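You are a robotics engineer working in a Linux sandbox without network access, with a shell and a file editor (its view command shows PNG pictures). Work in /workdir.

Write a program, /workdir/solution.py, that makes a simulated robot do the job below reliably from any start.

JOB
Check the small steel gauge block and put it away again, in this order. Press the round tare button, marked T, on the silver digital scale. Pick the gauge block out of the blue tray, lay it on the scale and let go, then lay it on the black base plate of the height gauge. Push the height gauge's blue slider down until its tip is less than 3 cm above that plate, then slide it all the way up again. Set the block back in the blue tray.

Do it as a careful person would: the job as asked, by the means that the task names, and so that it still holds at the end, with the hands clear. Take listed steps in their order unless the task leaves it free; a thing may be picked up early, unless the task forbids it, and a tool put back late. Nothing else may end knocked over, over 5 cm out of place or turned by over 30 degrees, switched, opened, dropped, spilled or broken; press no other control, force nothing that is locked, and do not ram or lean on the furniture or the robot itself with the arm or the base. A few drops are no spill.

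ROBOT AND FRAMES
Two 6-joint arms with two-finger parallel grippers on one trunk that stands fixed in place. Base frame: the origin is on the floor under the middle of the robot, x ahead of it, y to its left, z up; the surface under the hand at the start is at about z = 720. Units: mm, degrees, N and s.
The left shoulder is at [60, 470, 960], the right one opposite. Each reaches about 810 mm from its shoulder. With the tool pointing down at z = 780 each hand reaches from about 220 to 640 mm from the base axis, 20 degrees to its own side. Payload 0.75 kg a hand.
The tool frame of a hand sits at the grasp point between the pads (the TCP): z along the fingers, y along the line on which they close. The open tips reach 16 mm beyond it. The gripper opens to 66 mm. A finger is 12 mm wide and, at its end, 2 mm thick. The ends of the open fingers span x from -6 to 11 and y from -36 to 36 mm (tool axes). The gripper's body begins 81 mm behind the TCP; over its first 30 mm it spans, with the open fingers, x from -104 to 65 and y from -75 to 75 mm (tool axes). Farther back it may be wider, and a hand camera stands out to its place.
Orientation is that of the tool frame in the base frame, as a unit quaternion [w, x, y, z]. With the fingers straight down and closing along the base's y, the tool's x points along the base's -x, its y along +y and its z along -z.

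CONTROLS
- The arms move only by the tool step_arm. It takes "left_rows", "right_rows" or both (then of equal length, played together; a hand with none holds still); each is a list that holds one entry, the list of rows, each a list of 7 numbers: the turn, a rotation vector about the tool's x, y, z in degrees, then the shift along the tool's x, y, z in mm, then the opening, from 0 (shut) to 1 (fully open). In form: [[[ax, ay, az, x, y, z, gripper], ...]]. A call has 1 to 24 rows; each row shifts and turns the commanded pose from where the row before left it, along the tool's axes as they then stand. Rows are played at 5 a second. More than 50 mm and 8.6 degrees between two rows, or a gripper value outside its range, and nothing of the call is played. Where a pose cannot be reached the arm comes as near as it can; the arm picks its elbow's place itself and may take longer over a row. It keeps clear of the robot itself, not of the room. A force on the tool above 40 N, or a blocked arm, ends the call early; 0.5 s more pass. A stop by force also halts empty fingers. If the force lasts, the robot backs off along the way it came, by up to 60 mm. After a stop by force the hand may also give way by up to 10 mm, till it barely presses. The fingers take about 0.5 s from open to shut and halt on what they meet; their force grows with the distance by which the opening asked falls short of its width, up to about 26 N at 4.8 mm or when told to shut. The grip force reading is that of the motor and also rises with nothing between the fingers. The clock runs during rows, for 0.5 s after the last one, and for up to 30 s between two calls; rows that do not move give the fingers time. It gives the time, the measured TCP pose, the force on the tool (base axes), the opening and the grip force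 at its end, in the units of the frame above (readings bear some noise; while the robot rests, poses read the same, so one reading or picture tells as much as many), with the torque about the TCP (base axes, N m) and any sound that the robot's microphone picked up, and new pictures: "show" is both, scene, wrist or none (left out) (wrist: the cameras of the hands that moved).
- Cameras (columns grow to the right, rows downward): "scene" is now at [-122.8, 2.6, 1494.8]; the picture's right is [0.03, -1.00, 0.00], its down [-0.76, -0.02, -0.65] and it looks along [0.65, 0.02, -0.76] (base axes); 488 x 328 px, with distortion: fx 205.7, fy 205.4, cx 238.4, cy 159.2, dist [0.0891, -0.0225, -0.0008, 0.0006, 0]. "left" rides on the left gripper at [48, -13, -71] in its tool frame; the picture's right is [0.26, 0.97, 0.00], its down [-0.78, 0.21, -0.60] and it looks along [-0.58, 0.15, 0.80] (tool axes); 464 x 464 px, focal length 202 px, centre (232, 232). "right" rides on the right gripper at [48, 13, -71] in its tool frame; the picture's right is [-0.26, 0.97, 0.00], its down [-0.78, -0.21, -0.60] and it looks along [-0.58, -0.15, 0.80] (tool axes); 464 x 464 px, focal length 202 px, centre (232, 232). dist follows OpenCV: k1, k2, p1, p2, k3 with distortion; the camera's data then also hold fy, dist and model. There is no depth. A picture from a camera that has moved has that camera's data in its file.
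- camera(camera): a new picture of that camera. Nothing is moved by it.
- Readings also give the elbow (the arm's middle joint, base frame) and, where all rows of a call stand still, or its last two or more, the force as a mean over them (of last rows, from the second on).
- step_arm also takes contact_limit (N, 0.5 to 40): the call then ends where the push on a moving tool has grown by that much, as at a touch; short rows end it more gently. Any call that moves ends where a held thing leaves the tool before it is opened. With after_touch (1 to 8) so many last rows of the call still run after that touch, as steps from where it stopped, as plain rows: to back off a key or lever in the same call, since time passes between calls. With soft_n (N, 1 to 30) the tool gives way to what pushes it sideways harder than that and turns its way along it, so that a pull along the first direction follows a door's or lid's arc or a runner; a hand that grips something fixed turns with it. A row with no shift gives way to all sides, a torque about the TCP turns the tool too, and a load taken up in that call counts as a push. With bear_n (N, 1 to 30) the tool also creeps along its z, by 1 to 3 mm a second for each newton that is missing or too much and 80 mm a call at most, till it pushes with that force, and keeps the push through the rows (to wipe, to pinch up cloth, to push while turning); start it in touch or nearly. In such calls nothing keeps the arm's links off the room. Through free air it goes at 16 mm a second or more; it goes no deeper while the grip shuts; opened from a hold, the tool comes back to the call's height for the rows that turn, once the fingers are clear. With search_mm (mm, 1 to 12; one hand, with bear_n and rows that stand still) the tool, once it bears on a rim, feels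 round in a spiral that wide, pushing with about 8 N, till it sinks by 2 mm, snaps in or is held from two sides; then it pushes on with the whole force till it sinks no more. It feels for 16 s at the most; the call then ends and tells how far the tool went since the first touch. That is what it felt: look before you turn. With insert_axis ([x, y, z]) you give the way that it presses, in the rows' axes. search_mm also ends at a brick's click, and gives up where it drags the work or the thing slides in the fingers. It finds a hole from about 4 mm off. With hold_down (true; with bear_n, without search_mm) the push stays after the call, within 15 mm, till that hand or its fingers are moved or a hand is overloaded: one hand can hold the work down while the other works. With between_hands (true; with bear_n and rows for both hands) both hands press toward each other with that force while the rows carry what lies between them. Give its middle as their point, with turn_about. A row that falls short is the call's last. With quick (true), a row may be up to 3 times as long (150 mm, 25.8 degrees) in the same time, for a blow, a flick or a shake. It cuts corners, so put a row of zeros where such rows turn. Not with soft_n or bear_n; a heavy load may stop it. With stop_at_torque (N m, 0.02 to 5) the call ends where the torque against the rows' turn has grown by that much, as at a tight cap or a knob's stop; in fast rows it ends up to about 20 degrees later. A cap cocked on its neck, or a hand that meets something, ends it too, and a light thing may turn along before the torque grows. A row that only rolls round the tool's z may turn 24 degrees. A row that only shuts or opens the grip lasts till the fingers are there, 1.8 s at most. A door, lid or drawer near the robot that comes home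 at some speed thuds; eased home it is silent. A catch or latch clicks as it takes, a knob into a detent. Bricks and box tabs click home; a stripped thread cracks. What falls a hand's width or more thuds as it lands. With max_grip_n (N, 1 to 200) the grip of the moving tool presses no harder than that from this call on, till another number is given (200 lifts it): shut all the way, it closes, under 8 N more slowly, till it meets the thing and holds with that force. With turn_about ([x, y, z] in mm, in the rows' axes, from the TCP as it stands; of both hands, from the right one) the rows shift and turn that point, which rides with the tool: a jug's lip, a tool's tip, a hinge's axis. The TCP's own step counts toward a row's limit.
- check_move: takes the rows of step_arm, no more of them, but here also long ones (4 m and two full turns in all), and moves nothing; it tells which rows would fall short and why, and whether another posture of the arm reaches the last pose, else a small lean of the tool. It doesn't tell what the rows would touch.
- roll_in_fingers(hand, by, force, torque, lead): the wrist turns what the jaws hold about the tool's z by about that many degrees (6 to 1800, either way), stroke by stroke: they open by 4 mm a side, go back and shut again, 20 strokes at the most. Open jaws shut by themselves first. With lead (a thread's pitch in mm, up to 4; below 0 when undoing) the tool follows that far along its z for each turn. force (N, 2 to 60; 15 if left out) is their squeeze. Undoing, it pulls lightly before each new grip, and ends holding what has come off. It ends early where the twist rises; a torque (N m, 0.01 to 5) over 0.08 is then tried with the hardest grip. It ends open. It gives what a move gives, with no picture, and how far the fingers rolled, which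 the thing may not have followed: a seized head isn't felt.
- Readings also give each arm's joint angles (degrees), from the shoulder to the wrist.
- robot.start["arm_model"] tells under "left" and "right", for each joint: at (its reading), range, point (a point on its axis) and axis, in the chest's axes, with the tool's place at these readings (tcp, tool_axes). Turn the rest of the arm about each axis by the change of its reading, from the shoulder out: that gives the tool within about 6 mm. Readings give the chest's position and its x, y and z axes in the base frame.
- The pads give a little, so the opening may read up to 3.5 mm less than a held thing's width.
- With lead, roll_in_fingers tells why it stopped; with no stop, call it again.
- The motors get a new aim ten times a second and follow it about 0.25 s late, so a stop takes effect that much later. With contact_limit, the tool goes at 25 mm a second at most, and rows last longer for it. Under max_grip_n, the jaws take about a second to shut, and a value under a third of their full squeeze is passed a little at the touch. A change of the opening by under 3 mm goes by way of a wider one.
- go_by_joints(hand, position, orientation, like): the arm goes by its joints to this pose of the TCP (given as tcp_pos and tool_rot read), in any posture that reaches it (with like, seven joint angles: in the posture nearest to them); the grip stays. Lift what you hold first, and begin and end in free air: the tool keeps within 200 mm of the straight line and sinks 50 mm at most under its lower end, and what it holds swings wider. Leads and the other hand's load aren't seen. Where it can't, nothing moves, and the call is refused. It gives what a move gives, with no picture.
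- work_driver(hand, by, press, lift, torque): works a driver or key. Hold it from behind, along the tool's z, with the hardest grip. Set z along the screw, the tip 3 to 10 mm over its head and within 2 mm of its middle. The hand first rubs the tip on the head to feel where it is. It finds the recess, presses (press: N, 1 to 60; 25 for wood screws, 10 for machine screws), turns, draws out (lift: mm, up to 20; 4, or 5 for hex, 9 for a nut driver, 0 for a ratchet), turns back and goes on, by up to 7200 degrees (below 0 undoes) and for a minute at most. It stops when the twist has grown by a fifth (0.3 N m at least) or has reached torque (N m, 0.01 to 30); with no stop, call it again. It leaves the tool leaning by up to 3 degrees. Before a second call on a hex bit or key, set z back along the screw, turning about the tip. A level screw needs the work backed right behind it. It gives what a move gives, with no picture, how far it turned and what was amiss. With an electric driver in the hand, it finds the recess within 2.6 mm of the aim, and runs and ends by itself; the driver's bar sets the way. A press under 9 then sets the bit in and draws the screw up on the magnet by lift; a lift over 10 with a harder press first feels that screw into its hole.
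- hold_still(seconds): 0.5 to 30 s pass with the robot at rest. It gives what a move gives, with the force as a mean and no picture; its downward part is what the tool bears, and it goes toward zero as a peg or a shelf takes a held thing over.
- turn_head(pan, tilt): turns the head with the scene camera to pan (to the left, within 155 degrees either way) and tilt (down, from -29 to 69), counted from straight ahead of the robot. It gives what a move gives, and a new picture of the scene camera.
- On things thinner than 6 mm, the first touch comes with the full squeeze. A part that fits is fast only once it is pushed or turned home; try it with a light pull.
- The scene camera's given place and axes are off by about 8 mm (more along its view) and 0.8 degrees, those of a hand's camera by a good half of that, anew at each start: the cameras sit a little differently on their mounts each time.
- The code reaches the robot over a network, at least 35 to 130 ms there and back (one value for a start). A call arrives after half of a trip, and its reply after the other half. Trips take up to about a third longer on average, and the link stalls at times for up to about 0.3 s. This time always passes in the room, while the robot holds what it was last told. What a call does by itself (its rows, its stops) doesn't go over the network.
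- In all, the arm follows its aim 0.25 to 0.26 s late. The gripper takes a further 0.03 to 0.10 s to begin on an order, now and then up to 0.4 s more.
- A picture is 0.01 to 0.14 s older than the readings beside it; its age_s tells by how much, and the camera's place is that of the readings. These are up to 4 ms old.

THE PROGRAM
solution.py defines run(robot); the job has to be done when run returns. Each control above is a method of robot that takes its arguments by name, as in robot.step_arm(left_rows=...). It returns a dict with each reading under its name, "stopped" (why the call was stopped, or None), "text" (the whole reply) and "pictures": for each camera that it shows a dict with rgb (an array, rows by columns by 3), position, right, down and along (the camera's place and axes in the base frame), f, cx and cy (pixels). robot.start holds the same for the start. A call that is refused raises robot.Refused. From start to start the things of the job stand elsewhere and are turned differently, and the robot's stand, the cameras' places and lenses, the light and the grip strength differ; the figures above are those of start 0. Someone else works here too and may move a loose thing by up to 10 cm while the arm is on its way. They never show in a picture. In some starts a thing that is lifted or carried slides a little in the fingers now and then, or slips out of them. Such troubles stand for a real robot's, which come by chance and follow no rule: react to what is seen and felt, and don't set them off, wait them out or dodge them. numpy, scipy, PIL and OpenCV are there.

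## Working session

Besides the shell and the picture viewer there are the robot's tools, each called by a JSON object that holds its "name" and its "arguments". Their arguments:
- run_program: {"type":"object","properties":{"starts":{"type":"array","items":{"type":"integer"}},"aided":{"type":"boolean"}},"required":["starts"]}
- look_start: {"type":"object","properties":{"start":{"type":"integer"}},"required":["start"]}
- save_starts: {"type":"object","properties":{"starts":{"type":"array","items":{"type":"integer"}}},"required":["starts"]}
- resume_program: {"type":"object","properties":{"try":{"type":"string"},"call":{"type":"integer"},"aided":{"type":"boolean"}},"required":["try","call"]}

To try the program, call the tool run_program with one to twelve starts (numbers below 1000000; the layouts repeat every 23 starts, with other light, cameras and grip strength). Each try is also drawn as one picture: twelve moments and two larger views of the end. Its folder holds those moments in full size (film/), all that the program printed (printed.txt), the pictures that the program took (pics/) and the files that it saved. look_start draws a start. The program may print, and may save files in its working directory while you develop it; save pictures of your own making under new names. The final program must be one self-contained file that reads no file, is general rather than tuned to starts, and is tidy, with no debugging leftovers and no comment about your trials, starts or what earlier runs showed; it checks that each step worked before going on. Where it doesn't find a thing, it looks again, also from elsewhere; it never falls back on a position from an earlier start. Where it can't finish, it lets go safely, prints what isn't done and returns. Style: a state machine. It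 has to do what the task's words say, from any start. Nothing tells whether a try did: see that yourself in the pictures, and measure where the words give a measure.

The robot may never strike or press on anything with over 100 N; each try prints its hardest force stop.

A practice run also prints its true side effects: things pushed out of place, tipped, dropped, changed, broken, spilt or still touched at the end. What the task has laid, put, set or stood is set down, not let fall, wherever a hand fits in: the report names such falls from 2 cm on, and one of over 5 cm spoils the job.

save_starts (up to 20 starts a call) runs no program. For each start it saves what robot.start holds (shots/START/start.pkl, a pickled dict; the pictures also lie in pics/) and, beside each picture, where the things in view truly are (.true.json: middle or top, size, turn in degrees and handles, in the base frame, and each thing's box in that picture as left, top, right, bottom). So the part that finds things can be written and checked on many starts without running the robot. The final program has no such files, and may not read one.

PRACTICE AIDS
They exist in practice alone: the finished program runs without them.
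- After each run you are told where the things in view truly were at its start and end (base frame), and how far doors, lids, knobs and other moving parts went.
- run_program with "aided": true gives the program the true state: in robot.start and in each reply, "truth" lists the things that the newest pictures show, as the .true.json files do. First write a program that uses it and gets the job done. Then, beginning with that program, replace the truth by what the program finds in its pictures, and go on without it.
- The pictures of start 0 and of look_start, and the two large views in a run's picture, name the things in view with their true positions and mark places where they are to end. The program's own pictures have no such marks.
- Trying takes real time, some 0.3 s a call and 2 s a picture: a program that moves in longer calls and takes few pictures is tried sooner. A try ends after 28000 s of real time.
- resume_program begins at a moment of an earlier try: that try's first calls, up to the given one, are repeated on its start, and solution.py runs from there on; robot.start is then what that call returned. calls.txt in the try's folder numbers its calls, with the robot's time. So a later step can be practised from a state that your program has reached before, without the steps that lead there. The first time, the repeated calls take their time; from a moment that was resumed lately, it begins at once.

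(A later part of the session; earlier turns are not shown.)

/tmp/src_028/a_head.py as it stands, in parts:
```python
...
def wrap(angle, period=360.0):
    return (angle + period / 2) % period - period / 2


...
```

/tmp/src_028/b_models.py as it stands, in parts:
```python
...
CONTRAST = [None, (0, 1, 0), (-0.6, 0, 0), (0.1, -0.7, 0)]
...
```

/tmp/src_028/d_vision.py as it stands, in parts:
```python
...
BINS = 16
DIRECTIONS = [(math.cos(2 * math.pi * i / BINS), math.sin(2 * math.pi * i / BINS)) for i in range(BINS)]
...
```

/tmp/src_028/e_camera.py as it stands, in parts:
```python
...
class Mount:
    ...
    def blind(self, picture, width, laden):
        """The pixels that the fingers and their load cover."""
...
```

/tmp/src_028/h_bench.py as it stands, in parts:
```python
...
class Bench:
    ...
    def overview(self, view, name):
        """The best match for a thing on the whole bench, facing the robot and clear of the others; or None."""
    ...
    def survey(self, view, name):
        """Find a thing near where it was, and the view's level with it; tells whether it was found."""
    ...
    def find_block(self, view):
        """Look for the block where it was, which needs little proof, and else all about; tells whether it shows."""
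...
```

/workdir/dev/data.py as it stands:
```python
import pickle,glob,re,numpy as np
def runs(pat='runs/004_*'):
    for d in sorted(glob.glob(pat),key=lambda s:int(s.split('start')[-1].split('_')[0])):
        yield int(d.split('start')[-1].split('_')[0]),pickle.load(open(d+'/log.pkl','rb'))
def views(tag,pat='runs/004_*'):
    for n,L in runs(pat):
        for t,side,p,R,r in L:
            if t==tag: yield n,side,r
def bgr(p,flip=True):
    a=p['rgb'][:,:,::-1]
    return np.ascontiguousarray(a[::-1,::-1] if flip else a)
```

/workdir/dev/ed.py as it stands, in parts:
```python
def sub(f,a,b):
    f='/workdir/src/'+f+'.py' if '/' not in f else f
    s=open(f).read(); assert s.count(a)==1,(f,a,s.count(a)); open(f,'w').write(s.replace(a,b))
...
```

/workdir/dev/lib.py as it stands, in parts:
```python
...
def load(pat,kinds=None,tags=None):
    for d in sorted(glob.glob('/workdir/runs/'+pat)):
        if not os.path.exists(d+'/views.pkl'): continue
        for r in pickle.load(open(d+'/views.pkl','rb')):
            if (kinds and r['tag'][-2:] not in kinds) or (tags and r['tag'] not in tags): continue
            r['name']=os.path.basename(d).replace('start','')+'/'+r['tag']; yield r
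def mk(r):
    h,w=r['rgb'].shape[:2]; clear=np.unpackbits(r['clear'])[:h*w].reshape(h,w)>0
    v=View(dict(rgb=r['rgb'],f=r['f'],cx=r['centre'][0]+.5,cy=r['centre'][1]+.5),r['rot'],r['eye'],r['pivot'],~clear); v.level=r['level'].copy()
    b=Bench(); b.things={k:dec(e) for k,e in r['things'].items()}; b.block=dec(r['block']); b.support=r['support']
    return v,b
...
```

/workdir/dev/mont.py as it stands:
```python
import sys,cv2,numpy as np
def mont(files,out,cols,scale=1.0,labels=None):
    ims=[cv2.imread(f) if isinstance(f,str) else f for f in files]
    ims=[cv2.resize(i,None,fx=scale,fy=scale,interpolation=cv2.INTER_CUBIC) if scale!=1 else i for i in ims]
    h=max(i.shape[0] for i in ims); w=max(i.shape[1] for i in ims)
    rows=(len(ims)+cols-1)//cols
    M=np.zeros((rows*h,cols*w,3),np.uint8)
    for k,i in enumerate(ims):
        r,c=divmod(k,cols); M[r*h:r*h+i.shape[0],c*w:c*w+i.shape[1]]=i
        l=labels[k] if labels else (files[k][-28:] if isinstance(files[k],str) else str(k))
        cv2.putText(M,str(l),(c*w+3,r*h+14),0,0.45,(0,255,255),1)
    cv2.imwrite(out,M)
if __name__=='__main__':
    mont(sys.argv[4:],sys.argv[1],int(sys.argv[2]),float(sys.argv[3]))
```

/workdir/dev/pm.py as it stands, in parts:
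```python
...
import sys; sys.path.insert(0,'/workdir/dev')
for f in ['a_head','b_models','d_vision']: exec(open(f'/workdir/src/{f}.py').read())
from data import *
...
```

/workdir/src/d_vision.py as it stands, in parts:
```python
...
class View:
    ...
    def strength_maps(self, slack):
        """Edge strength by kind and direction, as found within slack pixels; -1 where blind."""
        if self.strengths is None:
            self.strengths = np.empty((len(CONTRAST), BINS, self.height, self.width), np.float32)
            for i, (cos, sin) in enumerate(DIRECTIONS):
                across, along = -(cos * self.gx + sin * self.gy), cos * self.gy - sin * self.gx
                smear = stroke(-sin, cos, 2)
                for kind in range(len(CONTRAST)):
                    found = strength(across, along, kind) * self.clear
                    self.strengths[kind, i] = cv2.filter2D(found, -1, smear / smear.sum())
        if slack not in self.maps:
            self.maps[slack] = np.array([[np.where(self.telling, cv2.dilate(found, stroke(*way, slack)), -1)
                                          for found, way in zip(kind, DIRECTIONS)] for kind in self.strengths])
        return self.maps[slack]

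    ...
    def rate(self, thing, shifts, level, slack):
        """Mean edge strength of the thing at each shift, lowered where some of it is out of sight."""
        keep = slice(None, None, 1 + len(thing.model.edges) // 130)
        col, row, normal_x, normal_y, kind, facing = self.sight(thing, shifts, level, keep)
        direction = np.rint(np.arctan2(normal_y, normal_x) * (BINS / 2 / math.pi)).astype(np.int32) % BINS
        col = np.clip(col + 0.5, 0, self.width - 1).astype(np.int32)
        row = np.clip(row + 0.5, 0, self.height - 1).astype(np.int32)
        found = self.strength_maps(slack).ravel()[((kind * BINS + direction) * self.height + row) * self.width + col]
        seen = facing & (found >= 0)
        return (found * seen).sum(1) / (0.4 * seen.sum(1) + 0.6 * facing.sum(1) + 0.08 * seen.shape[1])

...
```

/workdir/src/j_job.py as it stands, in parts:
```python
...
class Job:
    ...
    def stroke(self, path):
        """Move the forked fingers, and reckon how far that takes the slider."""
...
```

```bash
cd /workdir; cat dev/lib.py; cat dev/r71.py; cat dev/sum.py; grep -n "" runs/032_start3/trace.txt | sed -n '60,400p' | grep -v "^[0-9]*:   #" | cut -c1-200
```

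```text
import sys,glob,os; sys.path.insert(0,'/workdir/dev'); os.chdir('/workdir')
for f in sorted(glob.glob('/workdir/src/*.py')): exec(compile(open(f).read(),f,'exec'))
from data import *
from mont import mont
import time
def draw(v,things,level=None,s=2,flip=True):
    im=cv2.resize(np.ascontiguousarray(v.rgb[:,:,::-1]),None,fx=s,fy=s,interpolation=cv2.INTER_CUBIC)
    m=cv2.resize((~v.clear).astype(np.uint8),None,fx=s,fy=s,interpolation=0)>0; im[m,2]=np.minimum(im[m,2],215)+40
    for t in things:
        i,n,to,f=v.matches(t,level,[o for o in things if o is not t],1.0)
        for u,ff in zip(v.pixels(t.to_world(t.edge_places()[i]),level),f): cv2.circle(im,tuple(np.rint((u+.5)*s-.5).astype(int)),1,(0,255,0) if ff>.3 else (0,0,255),-1)
    return np.ascontiguousarray(im[::-1,::-1]) if flip else im
def truths(r):
    b=[t for t in r['truth'] if t['name']=='gauge block'][0]; yaw=b['yaw']+90; c=np.array(b['centre']); R=yawed(yaw)
    return {k:Thing(m,*(c+R@v)[:2],yaw) for k,m,v in(('tray',TRAY,(0,0,0)),('scale',SCALE,(120,-180,0)),('gauge',GAUGE,(195,100,0)))}
def dec(e):
    if e is None: return None
    m=MODELS[e[0]] if e[0] in MODELS else BLOCK_LIES[e[0]]
    return Thing(m,e[1],e[2],e[4],e[3],e[5])
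def load(pat,kinds=None,tags=None):
    for d in sorted(glob.glob('/workdir/runs/'+pat)):
        if not os.path.exists(d+'/views.pkl'): continue
        for r in pickle.load(open(d+'/views.pkl','rb')):
            if (kinds and r['tag'][-2:] not in kinds) or (tags and r['tag'] not in tags): continue
            r['name']=os.path.basename(d).replace('start','')+'/'+r['tag']; yield r
def mk(r):
    h,w=r['rgb'].shape[:2]; clear=np.unpackbits(r['clear'])[:h*w].reshape(h,w)>0
    v=View(dict(rgb=r['rgb'],f=r['f'],cx=r['centre'][0]+.5,cy=r['centre'][1]+.5),r['rot'],r['eye'],r['pivot'],~clear); v.level=r['level'].copy()
    b=Bench(); b.things={k:dec(e) for k,e in r['things'].items()}; b.block=dec(r['block']); b.support=r['support']
    return v,b
def sheet(ims,cols,out='/workdir/v/m.jpg',names=None):
    ims=[i.copy() for i in ims]
    for i,n in zip(ims,names or []): cv2.putText(i,n,(3,14),0,0.5,(0,255,255),1)
    H=max(i.shape[0] for i in ims);W=max(i.shape[1] for i in ims)
    ims=[np.pad(i,((0,H-i.shape[0]),(0,W-i.shape[1]),(0,0))) for i in ims]
    while len(ims)%cols: ims.append(np.zeros_like(ims[0]))
    cv2.imwrite(out,np.vstack([np.hstack(ims[i:i+cols]) for i in range(0,len(ims),cols)]))
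def plan_vantage(h,B,pose,d): return cheapest(vantages(h,B,pose,d),'a place to look from')[1]
from lib import *
class FR:
    def __init__(s,r): s.start=r
log=pickle.load(open('runs/028_start71/log.pkl','rb'))
r=list(load('028_start71',tags=['184sb']))[0]; v,B=mk(r)
for k,t in B.things.items(): print(k,t.place.round(1),round(t.yaw,1),t.travel)
H=[Hand(FR(log[0][2]),s) for s in('left','right')]
h=H[0]; h.note(log[265][2]); h.level=r['level_after']
rows=log[266][1]['left_rows'][0]; print(len(rows))
p=h.read
for row in rows:
    p=Pose(p.to_world(row[3:6]),p.rot@turn(row[:3]))
    q=Pose(p.place+h.level[2]*EZ,turn(h.level*(1,1,0))@p.rot)
    pts=h.outline(q,66); c=clearances(pts,B.all(),CLUTTER_TOP)
    print(q.place.round(),h.joints(q).round(),round(c.min(),1),q.to_local(pts[c.argmin()]).round(), pts[c.argmin()].round())
h.note(log[266][2]); print(h.pose.place,h.joints(h.pose).round())
print(log[266][2]['text'][:1200])
import sys,glob,re,numpy as np
for d in sorted(glob.glob(f'/workdir/runs/{sys.argv[1]}_*'),key=lambda s:int(s.split('start')[-1])):
    try: T=open(d+'/trace.txt').read().split('\n')
    except Exception: print(d,'no trace'); continue
    out=[];st='';mx={};t=0
    for l in T:
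        if l.startswith('=='):
            st=l.split()[1]
            if st not in('recover',): out.append('|'+{'slide_down':'DN','slide_up':'UP','seek_block':'seek'}.get(st,st))
        elif l.startswith('!!'): out.append('!!'+l[3:50]+'!!')
        elif (m:=re.match(r'\s+(\d+)(\w\w) (OK|FAIL)(?: (\S+) (\S+))?',l)):
            ok=m[3]=='OK'
            if not ok: out.append(f'{m[1]}{m[2]}X')
            elif m[4]=="lv": pass
            elif len(sys.argv)>2 or float(m[5])<(0.3 if m[2]=="sb" else 0.45) or (m[4] in '12'): out.append(f'{m[1]}{m[2]}{"" if m[4] not in "12" else "L"+m[4]}{m[5][1:4]}')
        elif (m:=re.match(r'\s+sink (\S+) miss \[(.*)\]',l)): out.append('s%+.0f'%eval(m[2])[2]+('n' if m[1]=='None' else ''))
        elif (m:=re.search(r'#\d+ . (\S+) .*F \[(.*?)\]',l)):
            t=float(m[1]); F=np.linalg.norm(eval(m[2]))
            if F>34: out.append(f'F{F:.0f}')
            if 'heard' in l and 'click' not in l: out.append(l[l.index('heard'):][:30])
    print(d.split('/')[-1],f'{t:.0f}s',' '.join(out)[:900])
68:  sink 5.2 miss [1.4, -0.5, -1.0]
77:  15sv OK tray 0.56 0.63 [351.1, 194.2, 720.0] -0.23 0.0 lv [2.7, -1.0, 0.3]  1.3s
78:  16fb OK 0 0.73 0.63 [354.7, 182.3, 724.0] 15.03 0.0 lv [2.8, -1.0, -1.4] tray 0.6s
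79:== pick 1 call 49
80:  carry 1.14 left 14 3 59.0
83:  17sv OK tray 0.66 0.54 [349.9, 195.0, 720.0] -0.13 0.0 lv [2.4, -1.2, 1.9]  1.2s
84:  18fb OK 0 0.73 0.63 [353.7, 182.9, 724.0] 14.82 0.0 lv [2.5, -1.1, -0.3] tray 0.2s
89:  19fb OK 0 0.72 0.63 [355.4, 184.0, 724.0] 15.19 0.0 lv [2.5, -1.1, -0.7] tray 0.6s
92:  20fb OK 0 0.65 0.63 [356.2, 183.2, 724.0] 15.1 0.0 lv [2.5, -1.1, -0.4] tray 0.8s
97:  sink None miss [2.2, -1.1, 0.5]
101:== lay 1 call 64
105:  21sv OK scale 0.72 0.52 [467.7, 21.6, 720.0] -0.93 0.0 lv [2.7, -1.3, 1.0]  1.3s
108:  22tr OK scale 0.65 0.29 [469.4, 20.5, 720.0] -0.98 0.0 lv [2.4, -1.2, 0.2]  0.7s
116:  sink 5.6 miss [2.5, 0.3, 0.2]
121:== check 1 call 80
125:  23sv OK scale 0.77 0.68 [468.7, 19.5, 720.0] -0.96 0.0 lv [1.9, -1.5, 0.8]  0.9s
126:  24fb OK 0 0.62 0.54 [486.6, 20.4, 738.0] -316.75 0.0 lv [1.9, -1.5, 1.3] scale 1.0s
127:== pick 2 call 83
128:  carry 1.73 left 25 3 59.0
131:  25sv OK scale 0.72 0.71 [471.0, 18.9, 720.0] -0.31 0.0 lv [1.0, -1.1, 0.9]  1.1s
132:  26fb OK 0 0.57 0.73 [488.8, 19.9, 738.0] -318.1 0.0 lv [1.0, -1.2, 1.1] scale 5.0s
136:  27fb OK 0 0.53 0.54 [489.3, 21.2, 738.0] -317.38 0.0 lv [1.0, -1.1, 0.4] scale 5.0s
139:  28fb OK 0 0.58 0.75 [489.9, 21.9, 738.0] -319.12 0.0 lv [1.2, -1.2, 0.4] scale 0.8s
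145:  sink None miss [1.4, -1.1, -0.3]
149:== lay 2 call 98
150:  DROP 4 [469.0, 157.7, 856.7]
152:!! the block slipped out of the fingers
153:== recover 2 call 100
154:== pick 2 call 100
155:== seek_block 2 call 100
160:  29sv OK tray 0.6 0.19 [350.2, 198.0, 720.0] -0.56 0.0 lv [1.7, -1.9, -0.6]  1.2s
161:  30sb OK 0 0.38 0.62 [479.1, 113.0, 720.0] 91.51 0.0 lv [1.7, -1.9, -0.6] None 12.3s
162:  carry inf None None None None
163:== drag 2 call 104
164:  plan_pull left (np.float64(80.0), 3, 0) [29.7, 11.9, 0.0] 12.6s
167:  31sv OK scale 0.7 0.41 [465.7, 17.5, 720.0] -1.09 0.0 lv [1.6, -1.8, 1.3]  1.3s
168:  32fb FAIL lv [1.6, -1.8, 1.3] None 7.5s
169:!! the block was not where it had been
170:== recover 2 call 106
171:== pick 2 call 106
172:== seek_block 2 call 106
176:  33sv OK scale 0.71 0.25 [468.4, 17.7, 720.0] -0.59 0.0 lv [1.2, -2.1, 2.6]  1.3s
177:  34sb FAIL lv [1.2, -2.1, 2.6] None 16.1s
179:  35ch [476.9, 113.2, 720.0] -> [471.9, 118.2, 735.0] [346.9, 178.2, 735.0] [446.9, 233.2, 735.0]
182:  36sv OK scale 0.66 0.33 [473.0, 24.3, 720.0] 0.72 0.0 lv [-0.7, -2.5, 6.4]  1.9s
183:  37sb OK 0 0.16 0.6 [486.9, 131.0, 720.0] 138.33 0.0 lv [-0.7, -2.5, 6.4] None 4.8s
186:  38sv OK scale 0.63 0.62 [473.9, 18.8, 720.0] -0.28 0.0 lv [2.4, -1.1, -0.3]  1.5s
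187:  39sb FAIL lv [2.4, -1.1, -0.3] None 1.7s
190:  40sv OK tray 0.66 0.66 [357.1, 200.8, 720.0] -0.14 0.0 lv [2.6, -4.2, 0.1]  1.7s
191:  41sb OK 1 0.18 0.64 [300.3, 148.7, 724.0] 180.12 0.0 lv [2.6, -4.2, 0.1] tray 4.3s
194:  42sv OK tray 0.65 0.58 [350.5, 203.5, 720.0] 0.28 0.0 lv [0.3, -1.1, 5.8]  2.0s
195:  43sb FAIL lv [0.3, -1.1, 5.8] tray 1.9s
198:  44sv OK gauge 0.51 0.14 [549.7, 295.7, 720.0] -0.5 1.49 lv [3.2, 0.2, -2.3]  1.2s
199:  45sb FAIL lv [3.2, 0.2, -2.3] tray 4.3s
203:  46sv OK scale 0.63 0.43 [469.1, 15.8, 720.0] -1.65 0.0 lv [-1.1, 2.1, -1.7]  1.2s
204:  47sb OK 0 0.16 0.58 [474.1, 164.9, 720.0] 89.51 0.0 lv [-1.1, 2.1, -1.7] None 9.7s
209:  48sv OK tray 0.58 0.25 [354.6, 205.4, 720.0] -0.39 0.0 lv [-0.6, -0.7, 2.9]  1.2s
210:  49sb FAIL lv [-0.6, -0.7, 2.9] None 1.2s
213:  50sv OK scale 0.7 0.6 [468.6, 20.7, 720.0] -0.67 0.0 lv [0.5, -1.5, 4.9]  1.6s
214:  51sb OK 1 0.24 0.38 [582.4, -41.5, 738.0] 86.93 0.0 lv [0.5, -1.5, 4.9] scale 11.1s
218:  52sv OK scale 0.76 0.27 [465.9, 18.6, 720.0] -0.15 0.0 lv [-1.9, 2.4, -3.4]  1.6s
219:  53sb FAIL lv [-1.9, 2.4, -3.4] scale 2.3s
223:  54sv OK tray 0.66 0.63 [355.3, 193.4, 720.0] -0.04 0.0 lv [2.4, -0.5, -1.9]  0.8s
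224:  55sb FAIL lv [2.4, -0.5, -1.9] scale 10.4s
227:  56sv OK gauge 0.56 0.56 [548.8, 296.2, 720.0] -0.47 0.21 lv [3.2, 0.9, 1.9]  1.0s
228:  57sb OK 1 0.17 0.59 [673.5, 121.2, 720.0] 11.28 0.0 lv [3.2, 0.9, 1.9] None 9.5s
231:  58sv FAIL lv [3.2, 0.9, 1.9]  3.2s
232:  59sb OK 0 0.32 0.58 [678.2, 112.6, 720.0] 0.5 0.0 lv [3.2, 0.9, 1.9] None 0.9s
233:  carry inf None None None None
234:== drag 2 call 141
235:!! no hand can get at the block
236:== recover 2 call 141
237:== pick 2 call 141
238:== seek_block 2 call 141
241:  60sv OK scale 0.5 0.23 [541.7, 135.6, 720.0] -0.8 0.0 lv [4.2, 0.1, 4.4]  3.2s
242:  61sb FAIL lv [4.2, 0.1, 4.4] None 9.2s
244:  62ch [678.2, 112.6, 720.0] -> [473.2, 122.6, 735.0] [343.2, 177.6, 735.0] [673.2, 57.6, 735.0]
247:  63sv FAIL lv [4.2, 0.1, 4.4]  4.0s
250:  64sv OK scale 0.67 0.39 [467.2, 18.5, 720.0] -1.1 0.0 lv [1.5, -2.2, 3.4]  3.8s
251:  65sb OK 2 0.23 0.58 [474.0, 117.9, 720.0] 161.77 0.0 lv [1.5, -2.2, 3.4] None 3.2s
254:  66sv OK scale 0.7 0.63 [471.8, 16.7, 720.0] -0.5 0.0 lv [3.1, -0.6, -2.7]  1.4s
255:  67sb FAIL lv [3.1, -0.6, -2.7] None 2.4s
258:  68sv OK tray 0.62 0.77 [348.6, 201.7, 720.0] -0.25 0.0 lv [-0.4, -2.5, 4.0]  1.5s
259:  69sb FAIL lv [-0.4, -2.5, 4.0] None 3.7s
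263:  70sv OK scale 0.67 0.18 [598.1, -111.2, 720.0] 4.02 0.0 lv [-2.0, 1.9, -2.0]  4.1s
264:  71sb OK 0 0.29 0.75 [668.2, 51.7, 720.0] 94.79 0.0 lv [-2.0, 1.9, -2.0] None 3.7s
267:  72sv FAIL lv [-2.0, 1.9, -2.0]  0.9s
268:  73sb OK 0 0.31 0.75 [700.8, 42.2, 720.0] 7.67 0.0 lv [-2.0, 1.9, -2.0] None 1.4s
269:  carry inf None None None None
270:== drag 2 call 159
271:!! no hand can get at the block
272:== recover 2 call 159
273:== pick 2 call 159
274:== seek_block 2 call 159
278:  74sv OK scale 0.69 0.29 [611.6, -140.2, 720.0] 5.81 0.0 lv [-2.9, 0.6, 10.0]  1.1s
279:  75sb FAIL lv [-2.9, 0.6, 10.0] None 9.2s
281:  76ch [700.8, 42.2, 720.0] -> [470.8, 122.2, 735.0] [350.8, 182.2, 735.0] [675.8, 57.2, 735.0]
284:  77sv OK tray 0.57 0.27 [350.6, 201.8, 720.0] 0.47 0.0 lv [-0.7, -1.2, 6.8]  1.4s
285:  78sb OK 2 0.19 0.75 [438.6, 101.9, 720.0] 0.94 0.0 lv [-0.7, -1.2, 6.8] None 2.8s
289:  79sv OK tray 0.71 0.67 [356.8, 198.5, 720.0] -2.39 0.0 lv [-1.1, 1.8, 2.0]  1.4s
290:  80sb FAIL lv [-1.1, 1.8, 2.0] None 0.8s
294:  81sv OK tray 0.65 0.66 [360.9, 202.9, 720.0] 1.48 0.0 lv [-0.0, 1.0, 4.2]  1.4s
295:  82sb FAIL lv [-0.0, 1.0, 4.2] None 1.9s
298:  83sv OK scale 0.56 0.23 [612.4, -114.0, 720.0] 3.96 0.0 lv [-0.5, -0.9, 10.2]  2.2s
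299:  84sb OK 1 0.21 0.75 [678.7, 111.8, 720.0] 94.56 0.0 lv [-0.5, -0.9, 10.2] None 3.5s
303:  85sv FAIL lv [-0.5, -0.9, 10.2]  3.9s
304:  86sb FAIL lv [-0.5, -0.9, 10.2] None 0.8s
308:  87sv OK scale 0.66 0.19 [612.3, -108.1, 720.0] 3.9 0.0 lv [-1.6, 1.1, 4.3]  1.6s
309:  88sb OK 0 0.22 0.75 [706.7, 53.0, 720.0] 8.09 0.0 lv [-1.6, 1.1, 4.3] None 9.5s
311:!! the right arm was stopped: stopped in row 3 (right hand): the force on the tool passed its limit at 40 N (the readings are from after the stop); the commanded pose is now the measured one
312:!! the right arm was stopped: stopped in row 3 (right hand): the force on the tool passed its limit at 40 N (the readings are from after the stop); the commanded pose is now the measured one
313:== recover 2 call 182
314:== pick 2 call 182
315:  carry inf None None None None
316:== drag 2 call 182
317:!! no hand can get at the block
318:== recover 2 call 182
319:== pick 2 call 182
320:== seek_block 2 call 182
324:  89sv FAIL lv [-0.5, -0.9, 10.2]  3.5s
325:  90sb FAIL lv [-0.5, -0.9, 10.2] None 8.5s
327:  91ch [706.7, 53.0, 720.0] -> [471.7, 118.0, 735.0] [346.7, 178.0, 735.0] [681.7, 53.0, 735.0]
330:  92sv OK tray 0.65 0.33 [349.8, 182.8, 720.0] -0.34 0.0 lv [0.6, -0.1, 5.3]  1.6s
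331:  93sb OK 0 0.18 0.75 [480.1, 93.7, 720.0] 71.64 0.0 lv [0.6, -0.1, 5.3] None 3.2s
334:  94sv OK tray 0.66 0.37 [350.6, 206.0, 720.0] 0.63 0.0 lv [-1.2, -2.4, 8.8]  1.8s
335:  95sb FAIL lv [-1.2, -2.4, 8.8] None 1.3s
338:  96sv OK tray 0.66 0.77 [354.6, 186.2, 720.0] -0.23 0.0 lv [-3.9, -3.3, -5.6]  1.4s
339:  97sb FAIL lv [-3.9, -3.3, -5.6] None 2.8s
343:  98sv OK scale 0.68 0.19 [614.2, -109.9, 720.0] 3.89 0.0 lv [-1.7, 0.5, 5.7]  1.5s
344:  99sb OK 1 0.28 0.75 [675.6, 53.3, 720.0] 94.11 0.0 lv [-1.7, 0.5, 5.7] None 3.0s
349:  100sv OK scale 0.64 0.23 [630.0, -110.6, 720.0] 3.74 0.0 lv [-1.8, 0.1, 6.7]  1.2s
350:  101sb FAIL lv [-1.8, 0.1, 6.7] None 1.0s
355:  102sv FAIL lv [-3.9, -3.3, -5.6]  1.6s
356:  103sb OK 0 0.19 0.75 [688.6, 103.9, 720.0] 15.75 0.0 lv [-3.9, -3.3, -5.6] None 10.3s
359:  104sv FAIL lv [-3.9, -3.3, -5.6]  1.4s
360:  105sb FAIL lv [-3.9, -3.3, -5.6] None 1.3s
364:  106sv FAIL lv [-1.8, 0.1, 6.7]  4.5s
368:  107sv OK scale 0.56 0.59 [472.9, 8.9, 720.0] -0.47 0.0 lv [-2.1, 2.2, 0.7]  3.8s
369:  108sb OK 0 0.35 0.75 [679.8, 75.1, 720.0] 16.85 0.0 lv [-2.1, 2.2, 0.7] None 7.6s
373:  109sv FAIL lv [-3.9, -3.3, -5.6]  3.9s
374:  110sb OK 2 0.28 0.75 [662.5, 70.5, 720.0] 101.85 0.0 lv [-3.9, -3.3, -5.6] None 1.0s
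375:  carry inf None None None None
376:== drag 2 call 216
377:!! no hand can get at the block
378:== recover 2 call 216
379:== pick 2 call 216
380:== seek_block 2 call 216
384:  111sv FAIL lv [-2.1, 2.2, 0.7]  1.5s
385:  112sb FAIL lv [-2.1, 2.2, 0.7] None 8.8s
387:  113ch [662.5, 70.5, 720.0] -> [472.5, 120.5, 735.0] [347.5, 180.5, 735.0] [552.5, 100.5, 735.0]
391:  114sv OK scale 0.66 0.21 [459.2, 9.0, 720.0] -0.85 0.0 lv [-1.6, -2.0, -9.4]  1.7s
392:  115sb OK 0 0.16 0.59 [473.1, 105.2, 720.0] 78.5 0.0 lv [-1.6, -2.0, -9.4] None 3.6s
395:  116sv OK scale 0.54 0.44 [475.4, 27.0, 720.0] 1.41 0.0 lv [-0.5, -1.5, 3.4]  1.6s
396:  117sb FAIL lv [-0.5, -1.5, 3.4] None 1.8s
399:  118sv OK tray 0.61 0.67 [354.1, 206.6, 720.0] 1.56 0.0 lv [-1.1, -0.9, 3.3]  1.9s
400:  119sb FAIL lv [-1.1, -0.9, 3.3] None 3.8s
```

```bash
cd /workdir; sed -n '300,314p' runs/032_start3/trace.txt | cut -c1-260; python dev/mont.py /workdir/v/m.jpg 3 0.6 runs/032_start3/{30sb,32fb,34sb,60sv,70sv,87sv}.jpg
```

```text
   #176 l 599.4 2 [583.6, 114.7, 816.9] miss [-3.5, 2.9, -21.9] F [16.6, -16.9, -6.7] w 65.9 0.0 j 51.3
   #177 l 600.4 1 [587.3, 112.2, 838.6] miss [0.2, 0.4, -0.2] F [12.3, -14.6, -6.4] w 65.9 0.1 j 49.0
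   #178 l 601.3 0 [587.4, 112.3, 838.8] miss  F [12.5, -12.9, -5.9] w 65.9 0.2 j 49.0
  85sv FAIL lv [-0.5, -0.9, 10.2]  3.9s
  86sb FAIL lv [-0.5, -0.9, 10.2] None 0.8s
   #179 l 609.7 13 [326.4, 477.5, 1118.8] miss [-3.6, 7.5, -1.2] F [0.3, -0.3, -6.9] w 65.9 0.0 j -16.6
   #180 r 613.7 15 [627.4, -9.9, 835.0] miss [5.8, -6.4, -3.9] F [-25.3, -24.1, 2.5] w 66.5 0.0 j 66.7
   #181 r 614.5 0 [628.2, -8.8, 836.5] miss  F [-26.2, -24.9, 2.7] w 66.5 0.1 j 66.8
  87sv OK scale 0.66 0.19 [612.3, -108.1, 720.0] 3.9 0.0 lv [-1.6, 1.1, 4.3]  1.6s
  88sb OK 0 0.22 0.75 [706.7, 53.0, 720.0] 8.09 0.0 lv [-1.6, 1.1, 4.3] None 9.5s
   #182 r 627.0 15 [608.0, -32.5, 811.6] miss [278.0, 437.5, -308.4] F [-24.1, -22.4, 3.2] w 66.5 0.0 j 61.8 stopped in row 3 (right hand): the force on the tool passed its limit at 40 N (the readings are from after the stop); the commande
!! the right arm was stopped: stopped in row 3 (right hand): the force on the tool passed its limit at 40 N (the readings are from after the stop); the commanded pose is now the measured one
!! the right arm was stopped: stopped in row 3 (right hand): the force on the tool passed its limit at 40 N (the readings are from after the stop); the commanded pose is now the measured one
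== recover 2 call 182
== pick 2 call 182
```

View /workdir/v/m.jpg

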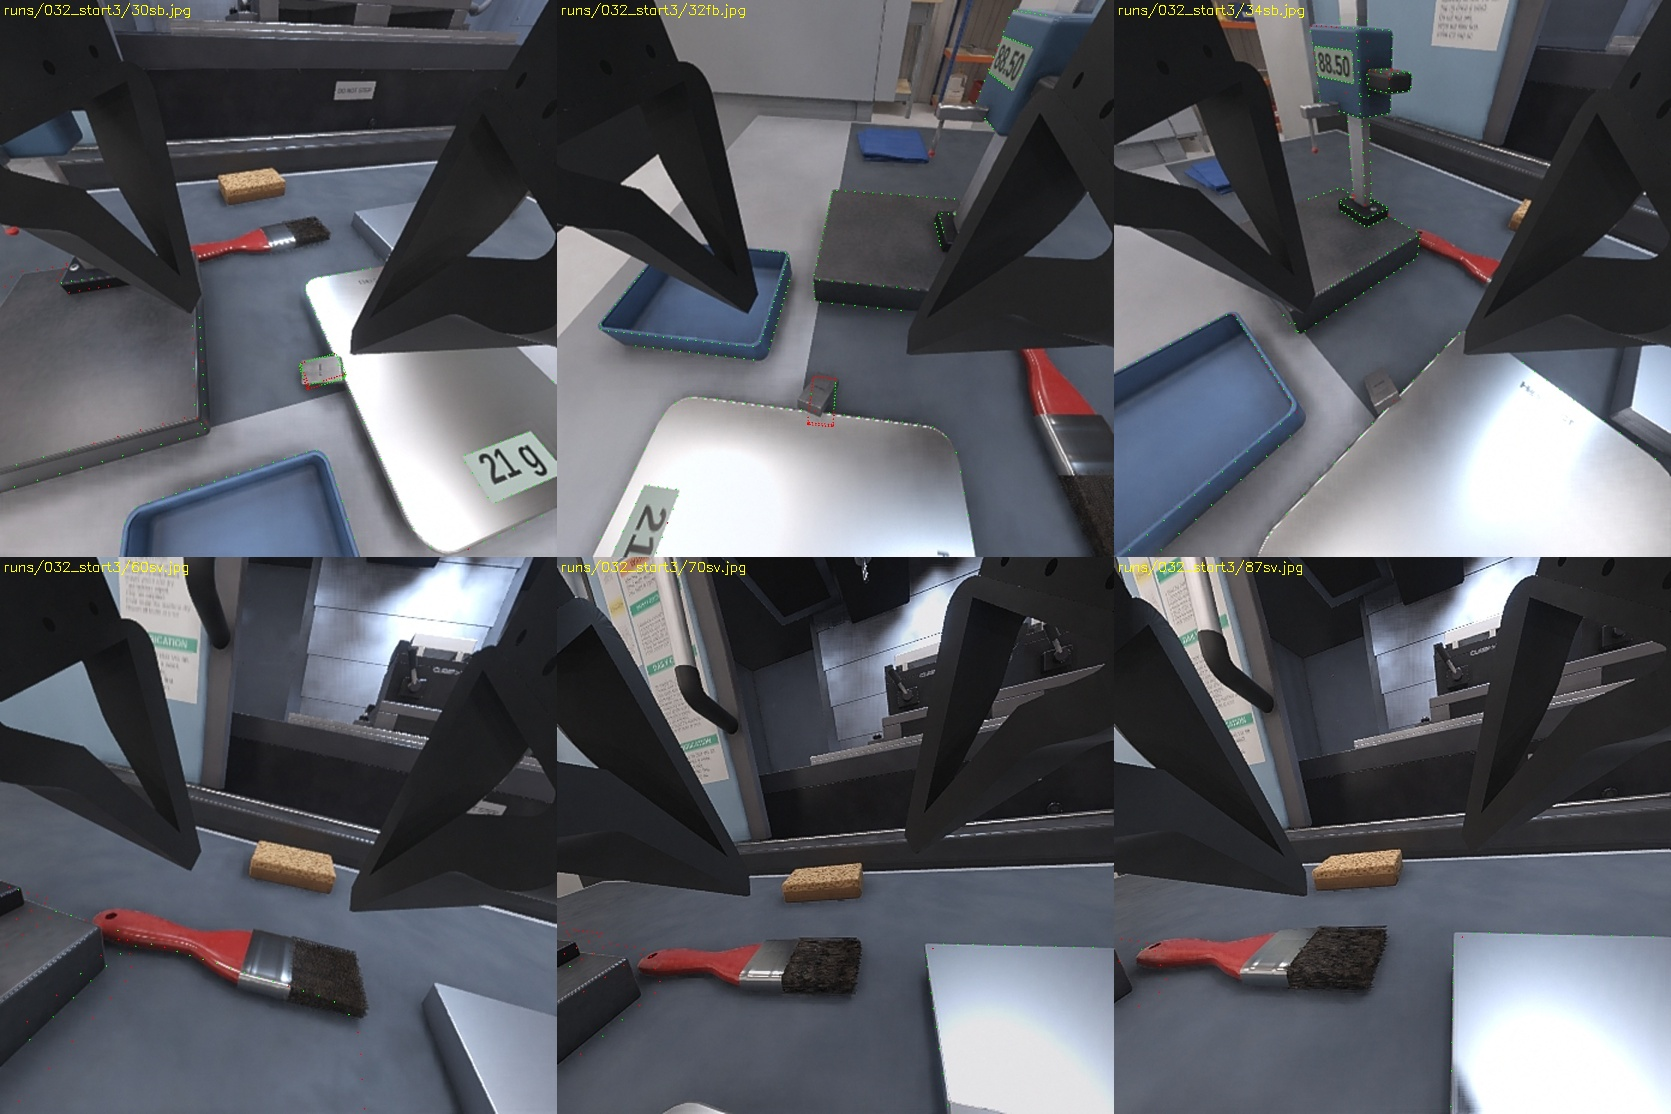

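```bash
cd /workdir; python dev/sum.py 032 | cut -c1-700; grep -n "" runs/032_start15/trace.txt | grep -v "^[0-9]*:   #" | cut -c1-160 | sed -n '35,130p'
```

```text
032_start2 487s |find |pick |seek s+1n |lay !!the block slipped out of the fingers!! |pick |seek s+1n |lay s+0 |check |pick s-1n |lay !!the block slipped out of the fingers!! |pick |seek 25sb.29 27sbX 30sbX 32sb.21 |drag s+3 |pick 40svX s-1n |lay s+0 |check |pick s+0n |lay !!the block slipped out of the fingers!! |pick |seek |drag s+2 |pick s+1n |lay 64tr.43 s+2 |check |clear
032_start3 1210s |find 03ov.44 |pick |seek s+0n |lay !!the block slipped out of the fingers!! |pick |seek |drag s-1 |pick s+0n |lay s+0 |check |pick s-0n |lay !!the block slipped out of the fingers!! |pick |seek |drag 32fbX !!the block was not where it had been!! |pick |seek 34sbX 37sb.16 39sbX 41sbL1.18 43sbX 45sbX 47sb.16 49sbX 51sbL1.24 53sbX 55sbX 57sbL1.17 58svX |drag !!no hand can get at the block!! |pick |seek 61sbX 63svX 65sbL2.23 67sbX 69sbX 71sb.29 72svX |drag !!no hand can get at the block!! |pick |seek 75sbX 78sbL2.19 80sbX 82sbX 84sbL1.21 85svX 86sbX F35 F36 88sb.22 !!the right arm was stopped: stopped in row 3 (ri!! !!the right arm was stopped: stopped in row 3 (ri!! |pick |dra
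032_start6 402s |find 03ov.44 |pick |seek s-1n |lay !!the block slipped out of the fingers!! |pick |seek s+0n |lay s-2 |check |pick 21fb.43 s-0n |lay !!the block slipped out of the fingers!! |pick |seek 29fb.42 !!the block has moved!! |pick s-2n |lay s+2 |check |pick s-2n |lay !!the block slipped out of the fingers!! |pick |seek s-1n |lay s-1 |check |clear
032_start9 254s |find |pick |seek s-1n |lay !!the block slipped out of the fingers!! |pick |seek |drag s-0 |pick s-1n |lay s-0 |check |pick s-1n |lay !!the block slipped out of the fingers!! |pick |seek |drag
032_start10 386s |find |pick |seek s+1n |lay !!the block slipped out of the fingers!! |pick |seek |drag s+2 |pick s+0n |lay s-1 |check |pick s-1n |lay !!the block slipped out of the fingers!! |pick |seek s+1n |lay s+3 |check |pick s-1n |lay !!the block slipped out of the fingers!! |pick |seek s-1n |lay s-2 |check |clear
032_start11 344s |find |pick |seek s-1n |lay !!the block slipped out of the fingers!! |pick |seek s-1n |lay s+1 |check |pick s-1n |lay !!the block slipped out of the fingers!! |pick |seek 25sbX s+0n |lay 34tr.41 s+1 |check |pick s-0n |lay !!the block slipped out of the fingers!! |pick |seek s+0n |lay s+0 |check |clear
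032_start14 483s |find |pick |seek s-2n !!the block slipped out of the fingers!! |pick |seek |drag s+1 |pick s-1n |lay !!the block slipped out of the fingers!! |pick |seek s-0 |lay s-2 |check |pick 35fbX !!the block was not where it had been!! |pick |seek s-1n |lay !!the block slipped out of the fingers!! |pick |seek s-2n |lay s+0 |check |pick s-3n |lay !!the block slipped out of the fingers!! |pick |seek s-1n |lay s-1 F35 |check |clear
032_start15 531s |find |pick |seek s-2n |lay !!the block slipped out of the fingers!! |pick |seek s-1n |lay s+0 |check |pick s-1n |lay !!the block slipped out of the fingers!! |pick |seek 25sbL2.32 27sbL2.5 |drag 29fbL2.52 30fbL2.51 s+3 |pick |drag s+1 F36 |pick 39svX 40svX !!the gauge was not where it had been!! |pick |drag s+3 |pick 47svX 48svX !!the gauge was not where it had been!! |pick s+1n |lay s+3 |check |pick s-0n |lay !!the block slipped out of the fingers!! |pick |seek s-1n |lay s-1 |check |clear
032_start17 365s |find |pick |seek s+1n |lay !!the block slipped out of the fingers!! |pick |seek s-1n |lay s-2 |check |pick s+1n |lay !!the block slipped out of the fingers!! |pick |seek s+1n |lay s+4 |check |pick s-2n |lay !!the block slipped out of the fingers!! |pick |seek s-2n |lay s-1 |check |clear
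032_start19 374s |find |pick |seek s-1n |lay !!the block slipped out of the fingers!! |pick |seek s-2n |lay s+0 |check |pick s-2n |lay !!the block slipped out of the fingers!! |pick |seek |drag 26svX s+2 |pick s+0n |lay s+2 |check |pick s-2n |lay !!the block slipped out of the fingers!! |pick |seek s-2n |lay s+0 |check |clear
032_start21 339s |find |pick |seek s+1n |lay !!the block slipped out of the fingers!! |pick |seek s-2n |lay s+3 |check |pick s-0n |lay !!the block slipped out of the fingers!! |pick |seek s-0n |lay s+1 |check |pick s-0n |lay !!the block slipped out of the fingers!! |pick |seek s+1n |lay s+0 |check |clear
032_start22 360s |find 03ov.43 |pick |seek s+0n |lay !!the block slipped out of the fingers!! |pick |seek |drag s+2 |pick s-0n |lay s+0 |check |pick s-1n |lay !!the block slipped out of the fingers!! |pick |seek s-1n |lay s+3 |check |pick s-0n |lay !!the block slipped out of the fingers!! |pick |seek s+0n |lay s+0 |check |clear
94:  19fb OK 0 0.69 0.75 [461.4, 47.5, 738.0] -225.29 0.0 lv [1.8, -1.6, 0.9] scale 0.2s
95:== pick 2 call 61
96:  carry 0.96 left 20 2 44.0
99:  20sv OK scale 0.71 0.9 [477.1, 26.9, 720.0] 7.39 0.0 lv [2.4, -2.8, 0.3]  0.7s
100:  21fb OK 0 0.63 0.58 [468.0, 50.9, 738.0] -222.27 0.0 lv [2.4, -2.8, 0.9] scale 5.1s
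104:  22fb OK 0 0.62 0.67 [464.1, 46.8, 738.0] -225.21 0.0 lv [2.3, -2.7, 1.7] scale 6.1s
108:  23fb OK 0 0.65 0.71 [464.1, 47.5, 738.0] -224.75 0.0 lv [2.3, -2.5, 1.7] scale 0.8s
113:  sink None miss [-1.5, 0.9, -1.2]
117:== lay 2 call 76
118:  DROP 8 [435.7, 271.6, 895.9]
120:!! the block slipped out of the fingers
121:== recover 2 call 78
122:== pick 2 call 78
123:== seek_block 2 call 78
127:  24sv OK gauge 0.6 0.2 [544.4, 318.0, 720.0] 7.84 6.2 lv [2.2, -1.7, 1.5]  2.1s
128:  25sb OK 2 0.32 0.54 [444.0, 232.4, 720.0] 28.69 0.0 lv [2.2, -1.7, 1.5] None 11.5s
131:  26sv OK gauge 0.58 0.15 [528.3, 313.5, 720.0] 7.06 6.2 lv [1.2, 0.7, 5.5]  1.5s
132:  27sb OK 2 0.5 0.75 [427.7, 228.6, 720.0] 30.88 0.0 lv [1.2, 0.7, 5.5] None 1.9s
133:  carry inf None None None None
134:== drag 2 call 83
135:  plan_pull left (np.float64(-40.0), 3, 0) [27.1, -47.8, 0.0] 9.2s
139:  28sv OK gauge 0.58 0.2 [535.8, 318.6, 720.0] 7.29 6.2 lv [2.7, -1.4, 2.1]  1.4s
140:  29fb OK 2 0.52 0.7 [434.8, 232.7, 720.0] 32.46 0.0 lv [2.6, -1.3, 2.0] None 0.6s
144:  30fb OK 2 0.51 0.67 [435.7, 231.7, 720.0] 35.76 0.0 lv [2.6, -1.2, 2.5] None 1.2s
154:  sink 6.84 miss [1.0, -0.8, 2.9]
163:  31sv OK gauge 0.54 0.23 [525.6, 311.3, 720.0] 7.25 6.2 lv [1.0, -0.4, 5.7]  1.0s
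164:  32sb OK 0 0.61 0.63 [424.4, 224.7, 720.0] 124.89 0.0 lv [1.0, -0.4, 5.7] None 12.7s
165:  33fb OK 0 0.61 0.63 [424.4, 224.7, 720.0] 124.89 0.0 lv [1.0, -0.4, 5.7] None 13.2s
166:== pick 2 call 106
167:  carry inf None None None None
168:== drag 2 call 106
169:  plan_pull left (np.float64(20.0), 14, 0) [15.9, -27.8, 0.0] 3.6s
172:  34sv OK gauge 0.6 0.62 [533.3, 323.1, 720.0] 7.29 1.68 lv [3.3, -1.3, 1.7]  1.6s
173:  35fb OK 0 0.66 0.36 [431.3, 236.1, 720.0] 124.44 0.0 lv [3.4, -1.2, 1.7] None 8.3s
177:  36fb OK 0 0.66 0.38 [434.1, 233.2, 720.0] 123.61 0.0 lv [3.3, -1.2, 1.5] None 1.3s
189:  sink 6.9 miss [1.1, -0.9, 0.7]
198:  37sv OK gauge 0.59 0.62 [533.9, 318.7, 720.0] 9.01 2.01 lv [3.3, -1.4, 1.8]  2.0s
199:  38fb OK 0 0.67 0.62 [444.7, 210.4, 720.0] 123.98 0.0 lv [3.3, -1.2, 0.6] None 0.3s
200:== pick 2 call 130
201:  carry 7.35 left 8 1 49.0
204:  39sv FAIL lv [3.3, -1.2, 0.6]  4.0s
208:  40sv FAIL lv [3.3, -1.2, 0.6]  2.6s
210:  41ov OK gauge 0.48 0.72 [543.3, 282.5, 720.0] 0.21 7.09 lv [0.0, 0.0, 0.0]  3.1s
211:!! the gauge was not where it had been
212:== recover 2 call 138
213:== pick 2 call 138
214:  carry inf None None None None
215:== drag 2 call 138
216:  plan_pull left (np.float64(-40.0), 3, 0) [22.7, -22.5, 0.0] 4.9s
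219:  42sv OK gauge 0.56 0.17 [535.2, 315.1, 720.0] 8.91 7.09 lv [2.3, -1.9, 0.5]  1.7s
220:  43fb OK 0 0.55 0.75 [446.7, 207.5, 720.0] 125.68 0.0 lv [2.4, -1.8, 0.4] None 0.3s
224:  44fb OK 0 0.64 0.75 [449.2, 205.8, 720.0] 125.81 0.0 lv [2.3, -1.8, 2.9] None 1.1s
234:  sink 7.42 miss [1.7, -1.4, 3.1]
243:  45sv OK gauge 0.55 0.2 [531.7, 311.3, 720.0] 9.05 7.09 lv [1.9, -1.0, 1.2]  1.9s
244:  46fb OK 0 0.71 0.75 [471.3, 183.8, 720.0] 126.33 0.0 lv [1.9, -1.0, 2.3] None 0.4s
245:== pick 2 call 160
246:  carry 3.38 left 20 0 44.0
250:  47sv FAIL lv [1.9, -1.0, 2.3]  1.0s
253:  48sv FAIL lv [1.9, -1.0, 2.3]  0.8s
255:  49ov OK gauge 0.48 0.72 [546.9, 285.4, 720.0] -0.24 9.36 lv [0.0, 0.0, 0.0]  3.5s
256:!! the gauge was not where it had been
257:== recover 2 call 168
258:== pick 2 call 168
259:  carry 2.8 left 20 0 44.0
262:  50sv OK gauge 0.6 0.17 [531.9, 309.3, 720.0] 8.71 9.36 lv [1.0, 0.5, 4.7]  1.2s
263:  51fb OK 0 0.75 0.58 [469.1, 181.8, 720.0] 125.26 0.0 lv [1.0, 0.5, 2.2] None 0.4s
267:  52fb OK 0 0.75 0.75 [470.4, 182.4, 720.0] 125.53 0.0 lv [1.0, 0.3, 2.5] None 1.0s
270:  53fb OK 0 0.72 0.72 [470.4, 182.2, 720.0] 125.96 0.0 lv [0.9, 0.1, 2.1] None 1.3s
274:  sink None miss [0.4, 0.1, 1.0]
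278:== lay 2 call 181
281:  54sv OK gauge 0.54 0.28 [548.2, 314.8, 720.0] 9.39 2.53 lv [4.0, -0.6, 4.6]  1.9s
285:  55tr OK gauge 0.5 0.18 [548.5, 307.9, 720.0] 9.59 2.53 lv [3.8, -0.4, 4.5]  1.0s
292:  sink 3.1 miss [-0.3, -0.7, 2.7]
297:== check 2 call 196
301:  56sv OK gauge 0.58 0.6 [547.4, 311.5, 720.0] 9.84 1.6 lv [3.7, -0.3, 6.2]  0.9s
302:  57fb OK 0 0.68 0.75 [502.8, 303.2, 760.0] 0.7 0.0 lv [3.7, -0.3, 3.7] gauge 0.6s
303:== pick 3 call 199
304:  carry 2.3 left 20 0 44.0
307:  58sv OK gauge 0.6 0.6 [546.9, 312.4, 720.0] 9.3 1.25 lv [3.7, -0.1, 7.1]  1.6s
308:  59fb OK 0 0.7 0.75 [502.5, 303.9, 760.0] 0.07 0.0 lv [3.7, 0.0, 4.0] gauge 0.6s
312:  60fb OK 0 0.7 0.75 [504.4, 299.9, 760.0] 0.46 0.0 lv [3.7, 0.1, 1.3] gauge 1.2s
315:  61fb OK 0 0.68 0.75 [504.3, 299.7, 760.0] 0.33 0.0 lv [3.5, 0.1, 0.8] gauge 1.2s
321:  sink None miss [0.0, 0.6, -0.1]
325:== lay 3 call 214
326:  DROP 2 [432.7, 256.6, 840.5]
328:!! the block slipped out of the fingers
329:== recover 3 call 216
330:== pick 3 call 216
331:== seek_block 3 call 216
335:  62sv OK gauge 0.61 0.27 [545.1, 318.1, 720.0] 9.28 2.02 lv [2.5, -1.6, 2.2]  1.6s
336:  63sb OK 0 0.48 0.46 [476.7, 290.5, 760.0] 2.7 0.0 lv [2.5, -1.6, 2.2] gauge 10.7s
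337:  carry 1.27 left 20 0 44.0
340:  64sv OK gauge 0.6 0.64 [545.6, 315.5, 720.0] 9.33 1.95 lv [3.6, -0.3, 6.1]  1.4s
341:  65fb OK 0 0.76 0.68 [476.8, 287.6, 760.0] 2.08 0.0 lv [3.6, -0.2, 3.2] gauge 0.6s
345:  66fb OK 0 0.76 0.7 [478.0, 283.9, 760.0] 2.82 0.0 lv [3.5, -0.2, 1.5] gauge 1.2s
348:  67fb OK 0 0.74 0.69 [479.0, 283.8, 760.0] 2.66 0.0 lv [3.4, -0.4, 1.7] gauge 1.2s
```

```bash
cd /workdir; cp -r src /tmp/src_032; cat > dev/mem.py <<'E'
from lib import *
import resource
def rss(): return resource.getrusage(resource.RUSAGE_SELF).ru_maxrss//1024
rs=[r for r in load('032_start3',tags=['01ov','31sv','32fb'])]
print('base',rss())
for r in rs:
    if r['tag']=='01ov': v0,B=mk(r); t=time.process_time(); B.overview(v0,'tray'); print('ov',rss(),time.process_time()-t)
    if r['tag']=='31sv':
        v,B=mk(r); t=time.process_time(); print(B.survey(v,'scale'),rss(),time.process_time()-t,B.things['scale'].place,B.things['scale'].score)
        t=time.process_time(); print(B.find_block(v),rss(),time.process_time()-t)
print({k:(m.dtype,m.nbytes>>20) for k,m in v.maps.items()})
E
cd dev && python mem.py
```

```text
base 137
ov 230 4.1145825
True 347 1.6298601660000003 [465.65962399  17.48673372 720.        ] 0.7014377334888687
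False 448 8.084980676
{4: (dtype('float32'), 52)}
```

```bash
cd /workdir; cat dev/ed.py; python - <<'E'
import sys; sys.path.insert(0,'dev'); from ed import *
sub('d_vision','''        """Edge strength by kind and direction, as found within slack pixels; -1 where blind."""
        if self.strengths is None:
            self.strengths = np.empty((len(CONTRAST), BINS, self.height, self.width), np.float32)''','''        """Edge strength in per cent by kind and direction, as found within slack pixels; -1 where blind."""
        if self.strengths is None:
            self.strengths = np.empty((len(CONTRAST), BINS, self.height, self.width), np.uint8)''')
sub('d_vision','''self.strengths[kind, i] = cv2.filter2D(found, -1, smear / smear.sum())
        if slack not in self.maps:
            self.maps[slack] = np.array([[np.where(self.telling, cv2.dilate(found, stroke(*way, slack)), -1)
                                          for found, way in zip(kind, DIRECTIONS)] for kind in self.strengths])
''','''self.strengths[kind, i] = np.rint(100 * cv2.filter2D(found, -1, smear / smear.sum()))
        if slack not in self.maps:
            maps = [[cv2.dilate(found, stroke(*way, slack)) for found, way in zip(kind, DIRECTIONS)]
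                    for kind in self.strengths]
            self.maps[slack] = np.where(self.telling, np.array(maps, np.int8), np.int8(-1))
''')
sub('d_vision','''        return (found * seen).sum(1) / (0.4''','''        return (found * seen).sum(1) / 100 / (0.4''')
E
cd dev && python mem.py
```

```text
def sub(f,a,b):
    f='/workdir/src/'+f+'.py' if '/' not in f else f
    s=open(f).read(); assert s.count(a)==1,(f,a,s.count(a)); open(f,'w').write(s.replace(a,b))
def between(f,a,b,new):
    f='/workdir/src/'+f+'.py' if '/' not in f else f
    s=open(f).read(); assert s.count(a)==1,(f,a,s.count(a)); i=s.index(a); j=s.index(b,i+1) if b else len(s); open(f,'w').write(s[:i]+new+s[j:])
base 138
ov 152 2.2420106110000004
True 183 0.8005017270000003 [465.65962399  17.48673372 720.        ] 0.7014377334888687
False 209 6.1566633
{4: (dtype('int8'), 13)}
```

```bash
cd /workdir; cat > dev/svstat.py <<'E'
from lib import *
import re
for d in sorted(glob.glob('runs/0[123]*_start*')):
    if not os.path.exists(d+'/views.pkl'): continue
    T={m[1]:m for m in re.finditer(r'(\d+sv) OK (\S+) (\S+) (\S+)',open(d+'/trace.txt').read())}
    try: V=pickle.load(open(d+'/views.pkl','rb'))
    except Exception: continue
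    for r in V:
        if r['tag'][-2:]=='sv' and r['result'] and r['tag'] in T:
            n=r['args'][0]; a=r['things'][n]; b=r['result']; dist=math.hypot(a[1]-b[1],a[2]-b[2])
            if dist>45: print(d[5:],r['tag'],n,'moved %.0f'%dist,'dyaw %.0f'%wrap(b[4]-a[4],180),'score',T[r['tag']][3],'seen',T[r['tag']][4],np.round(b[1:3]))
E
cd dev && python svstat.py
```

```text
015_start4 08sv tray moved 46 dyaw 1 score 0.69 seen 0.63 [338. 208.]
032_start3 60sv scale moved 140 dyaw -1 score 0.5 seen 0.23 [542. 136.]
032_start3 64sv scale moved 139 dyaw -0 score 0.67 seen 0.39 [467.  18.]
032_start3 70sv scale moved 180 dyaw 5 score 0.67 seen 0.18 [ 598. -111.]
032_start3 83sv scale moved 78 dyaw 2 score 0.56 seen 0.23 [ 612. -114.]
032_start3 107sv scale moved 197 dyaw -4 score 0.56 seen 0.59 [473.   9.]
032_start3 124sv scale moved 148 dyaw 1 score 0.45 seen 0.24 [548. 151.]
032_start3 126sv scale moved 155 dyaw -3 score 0.71 seen 0.85 [468.  18.]
```

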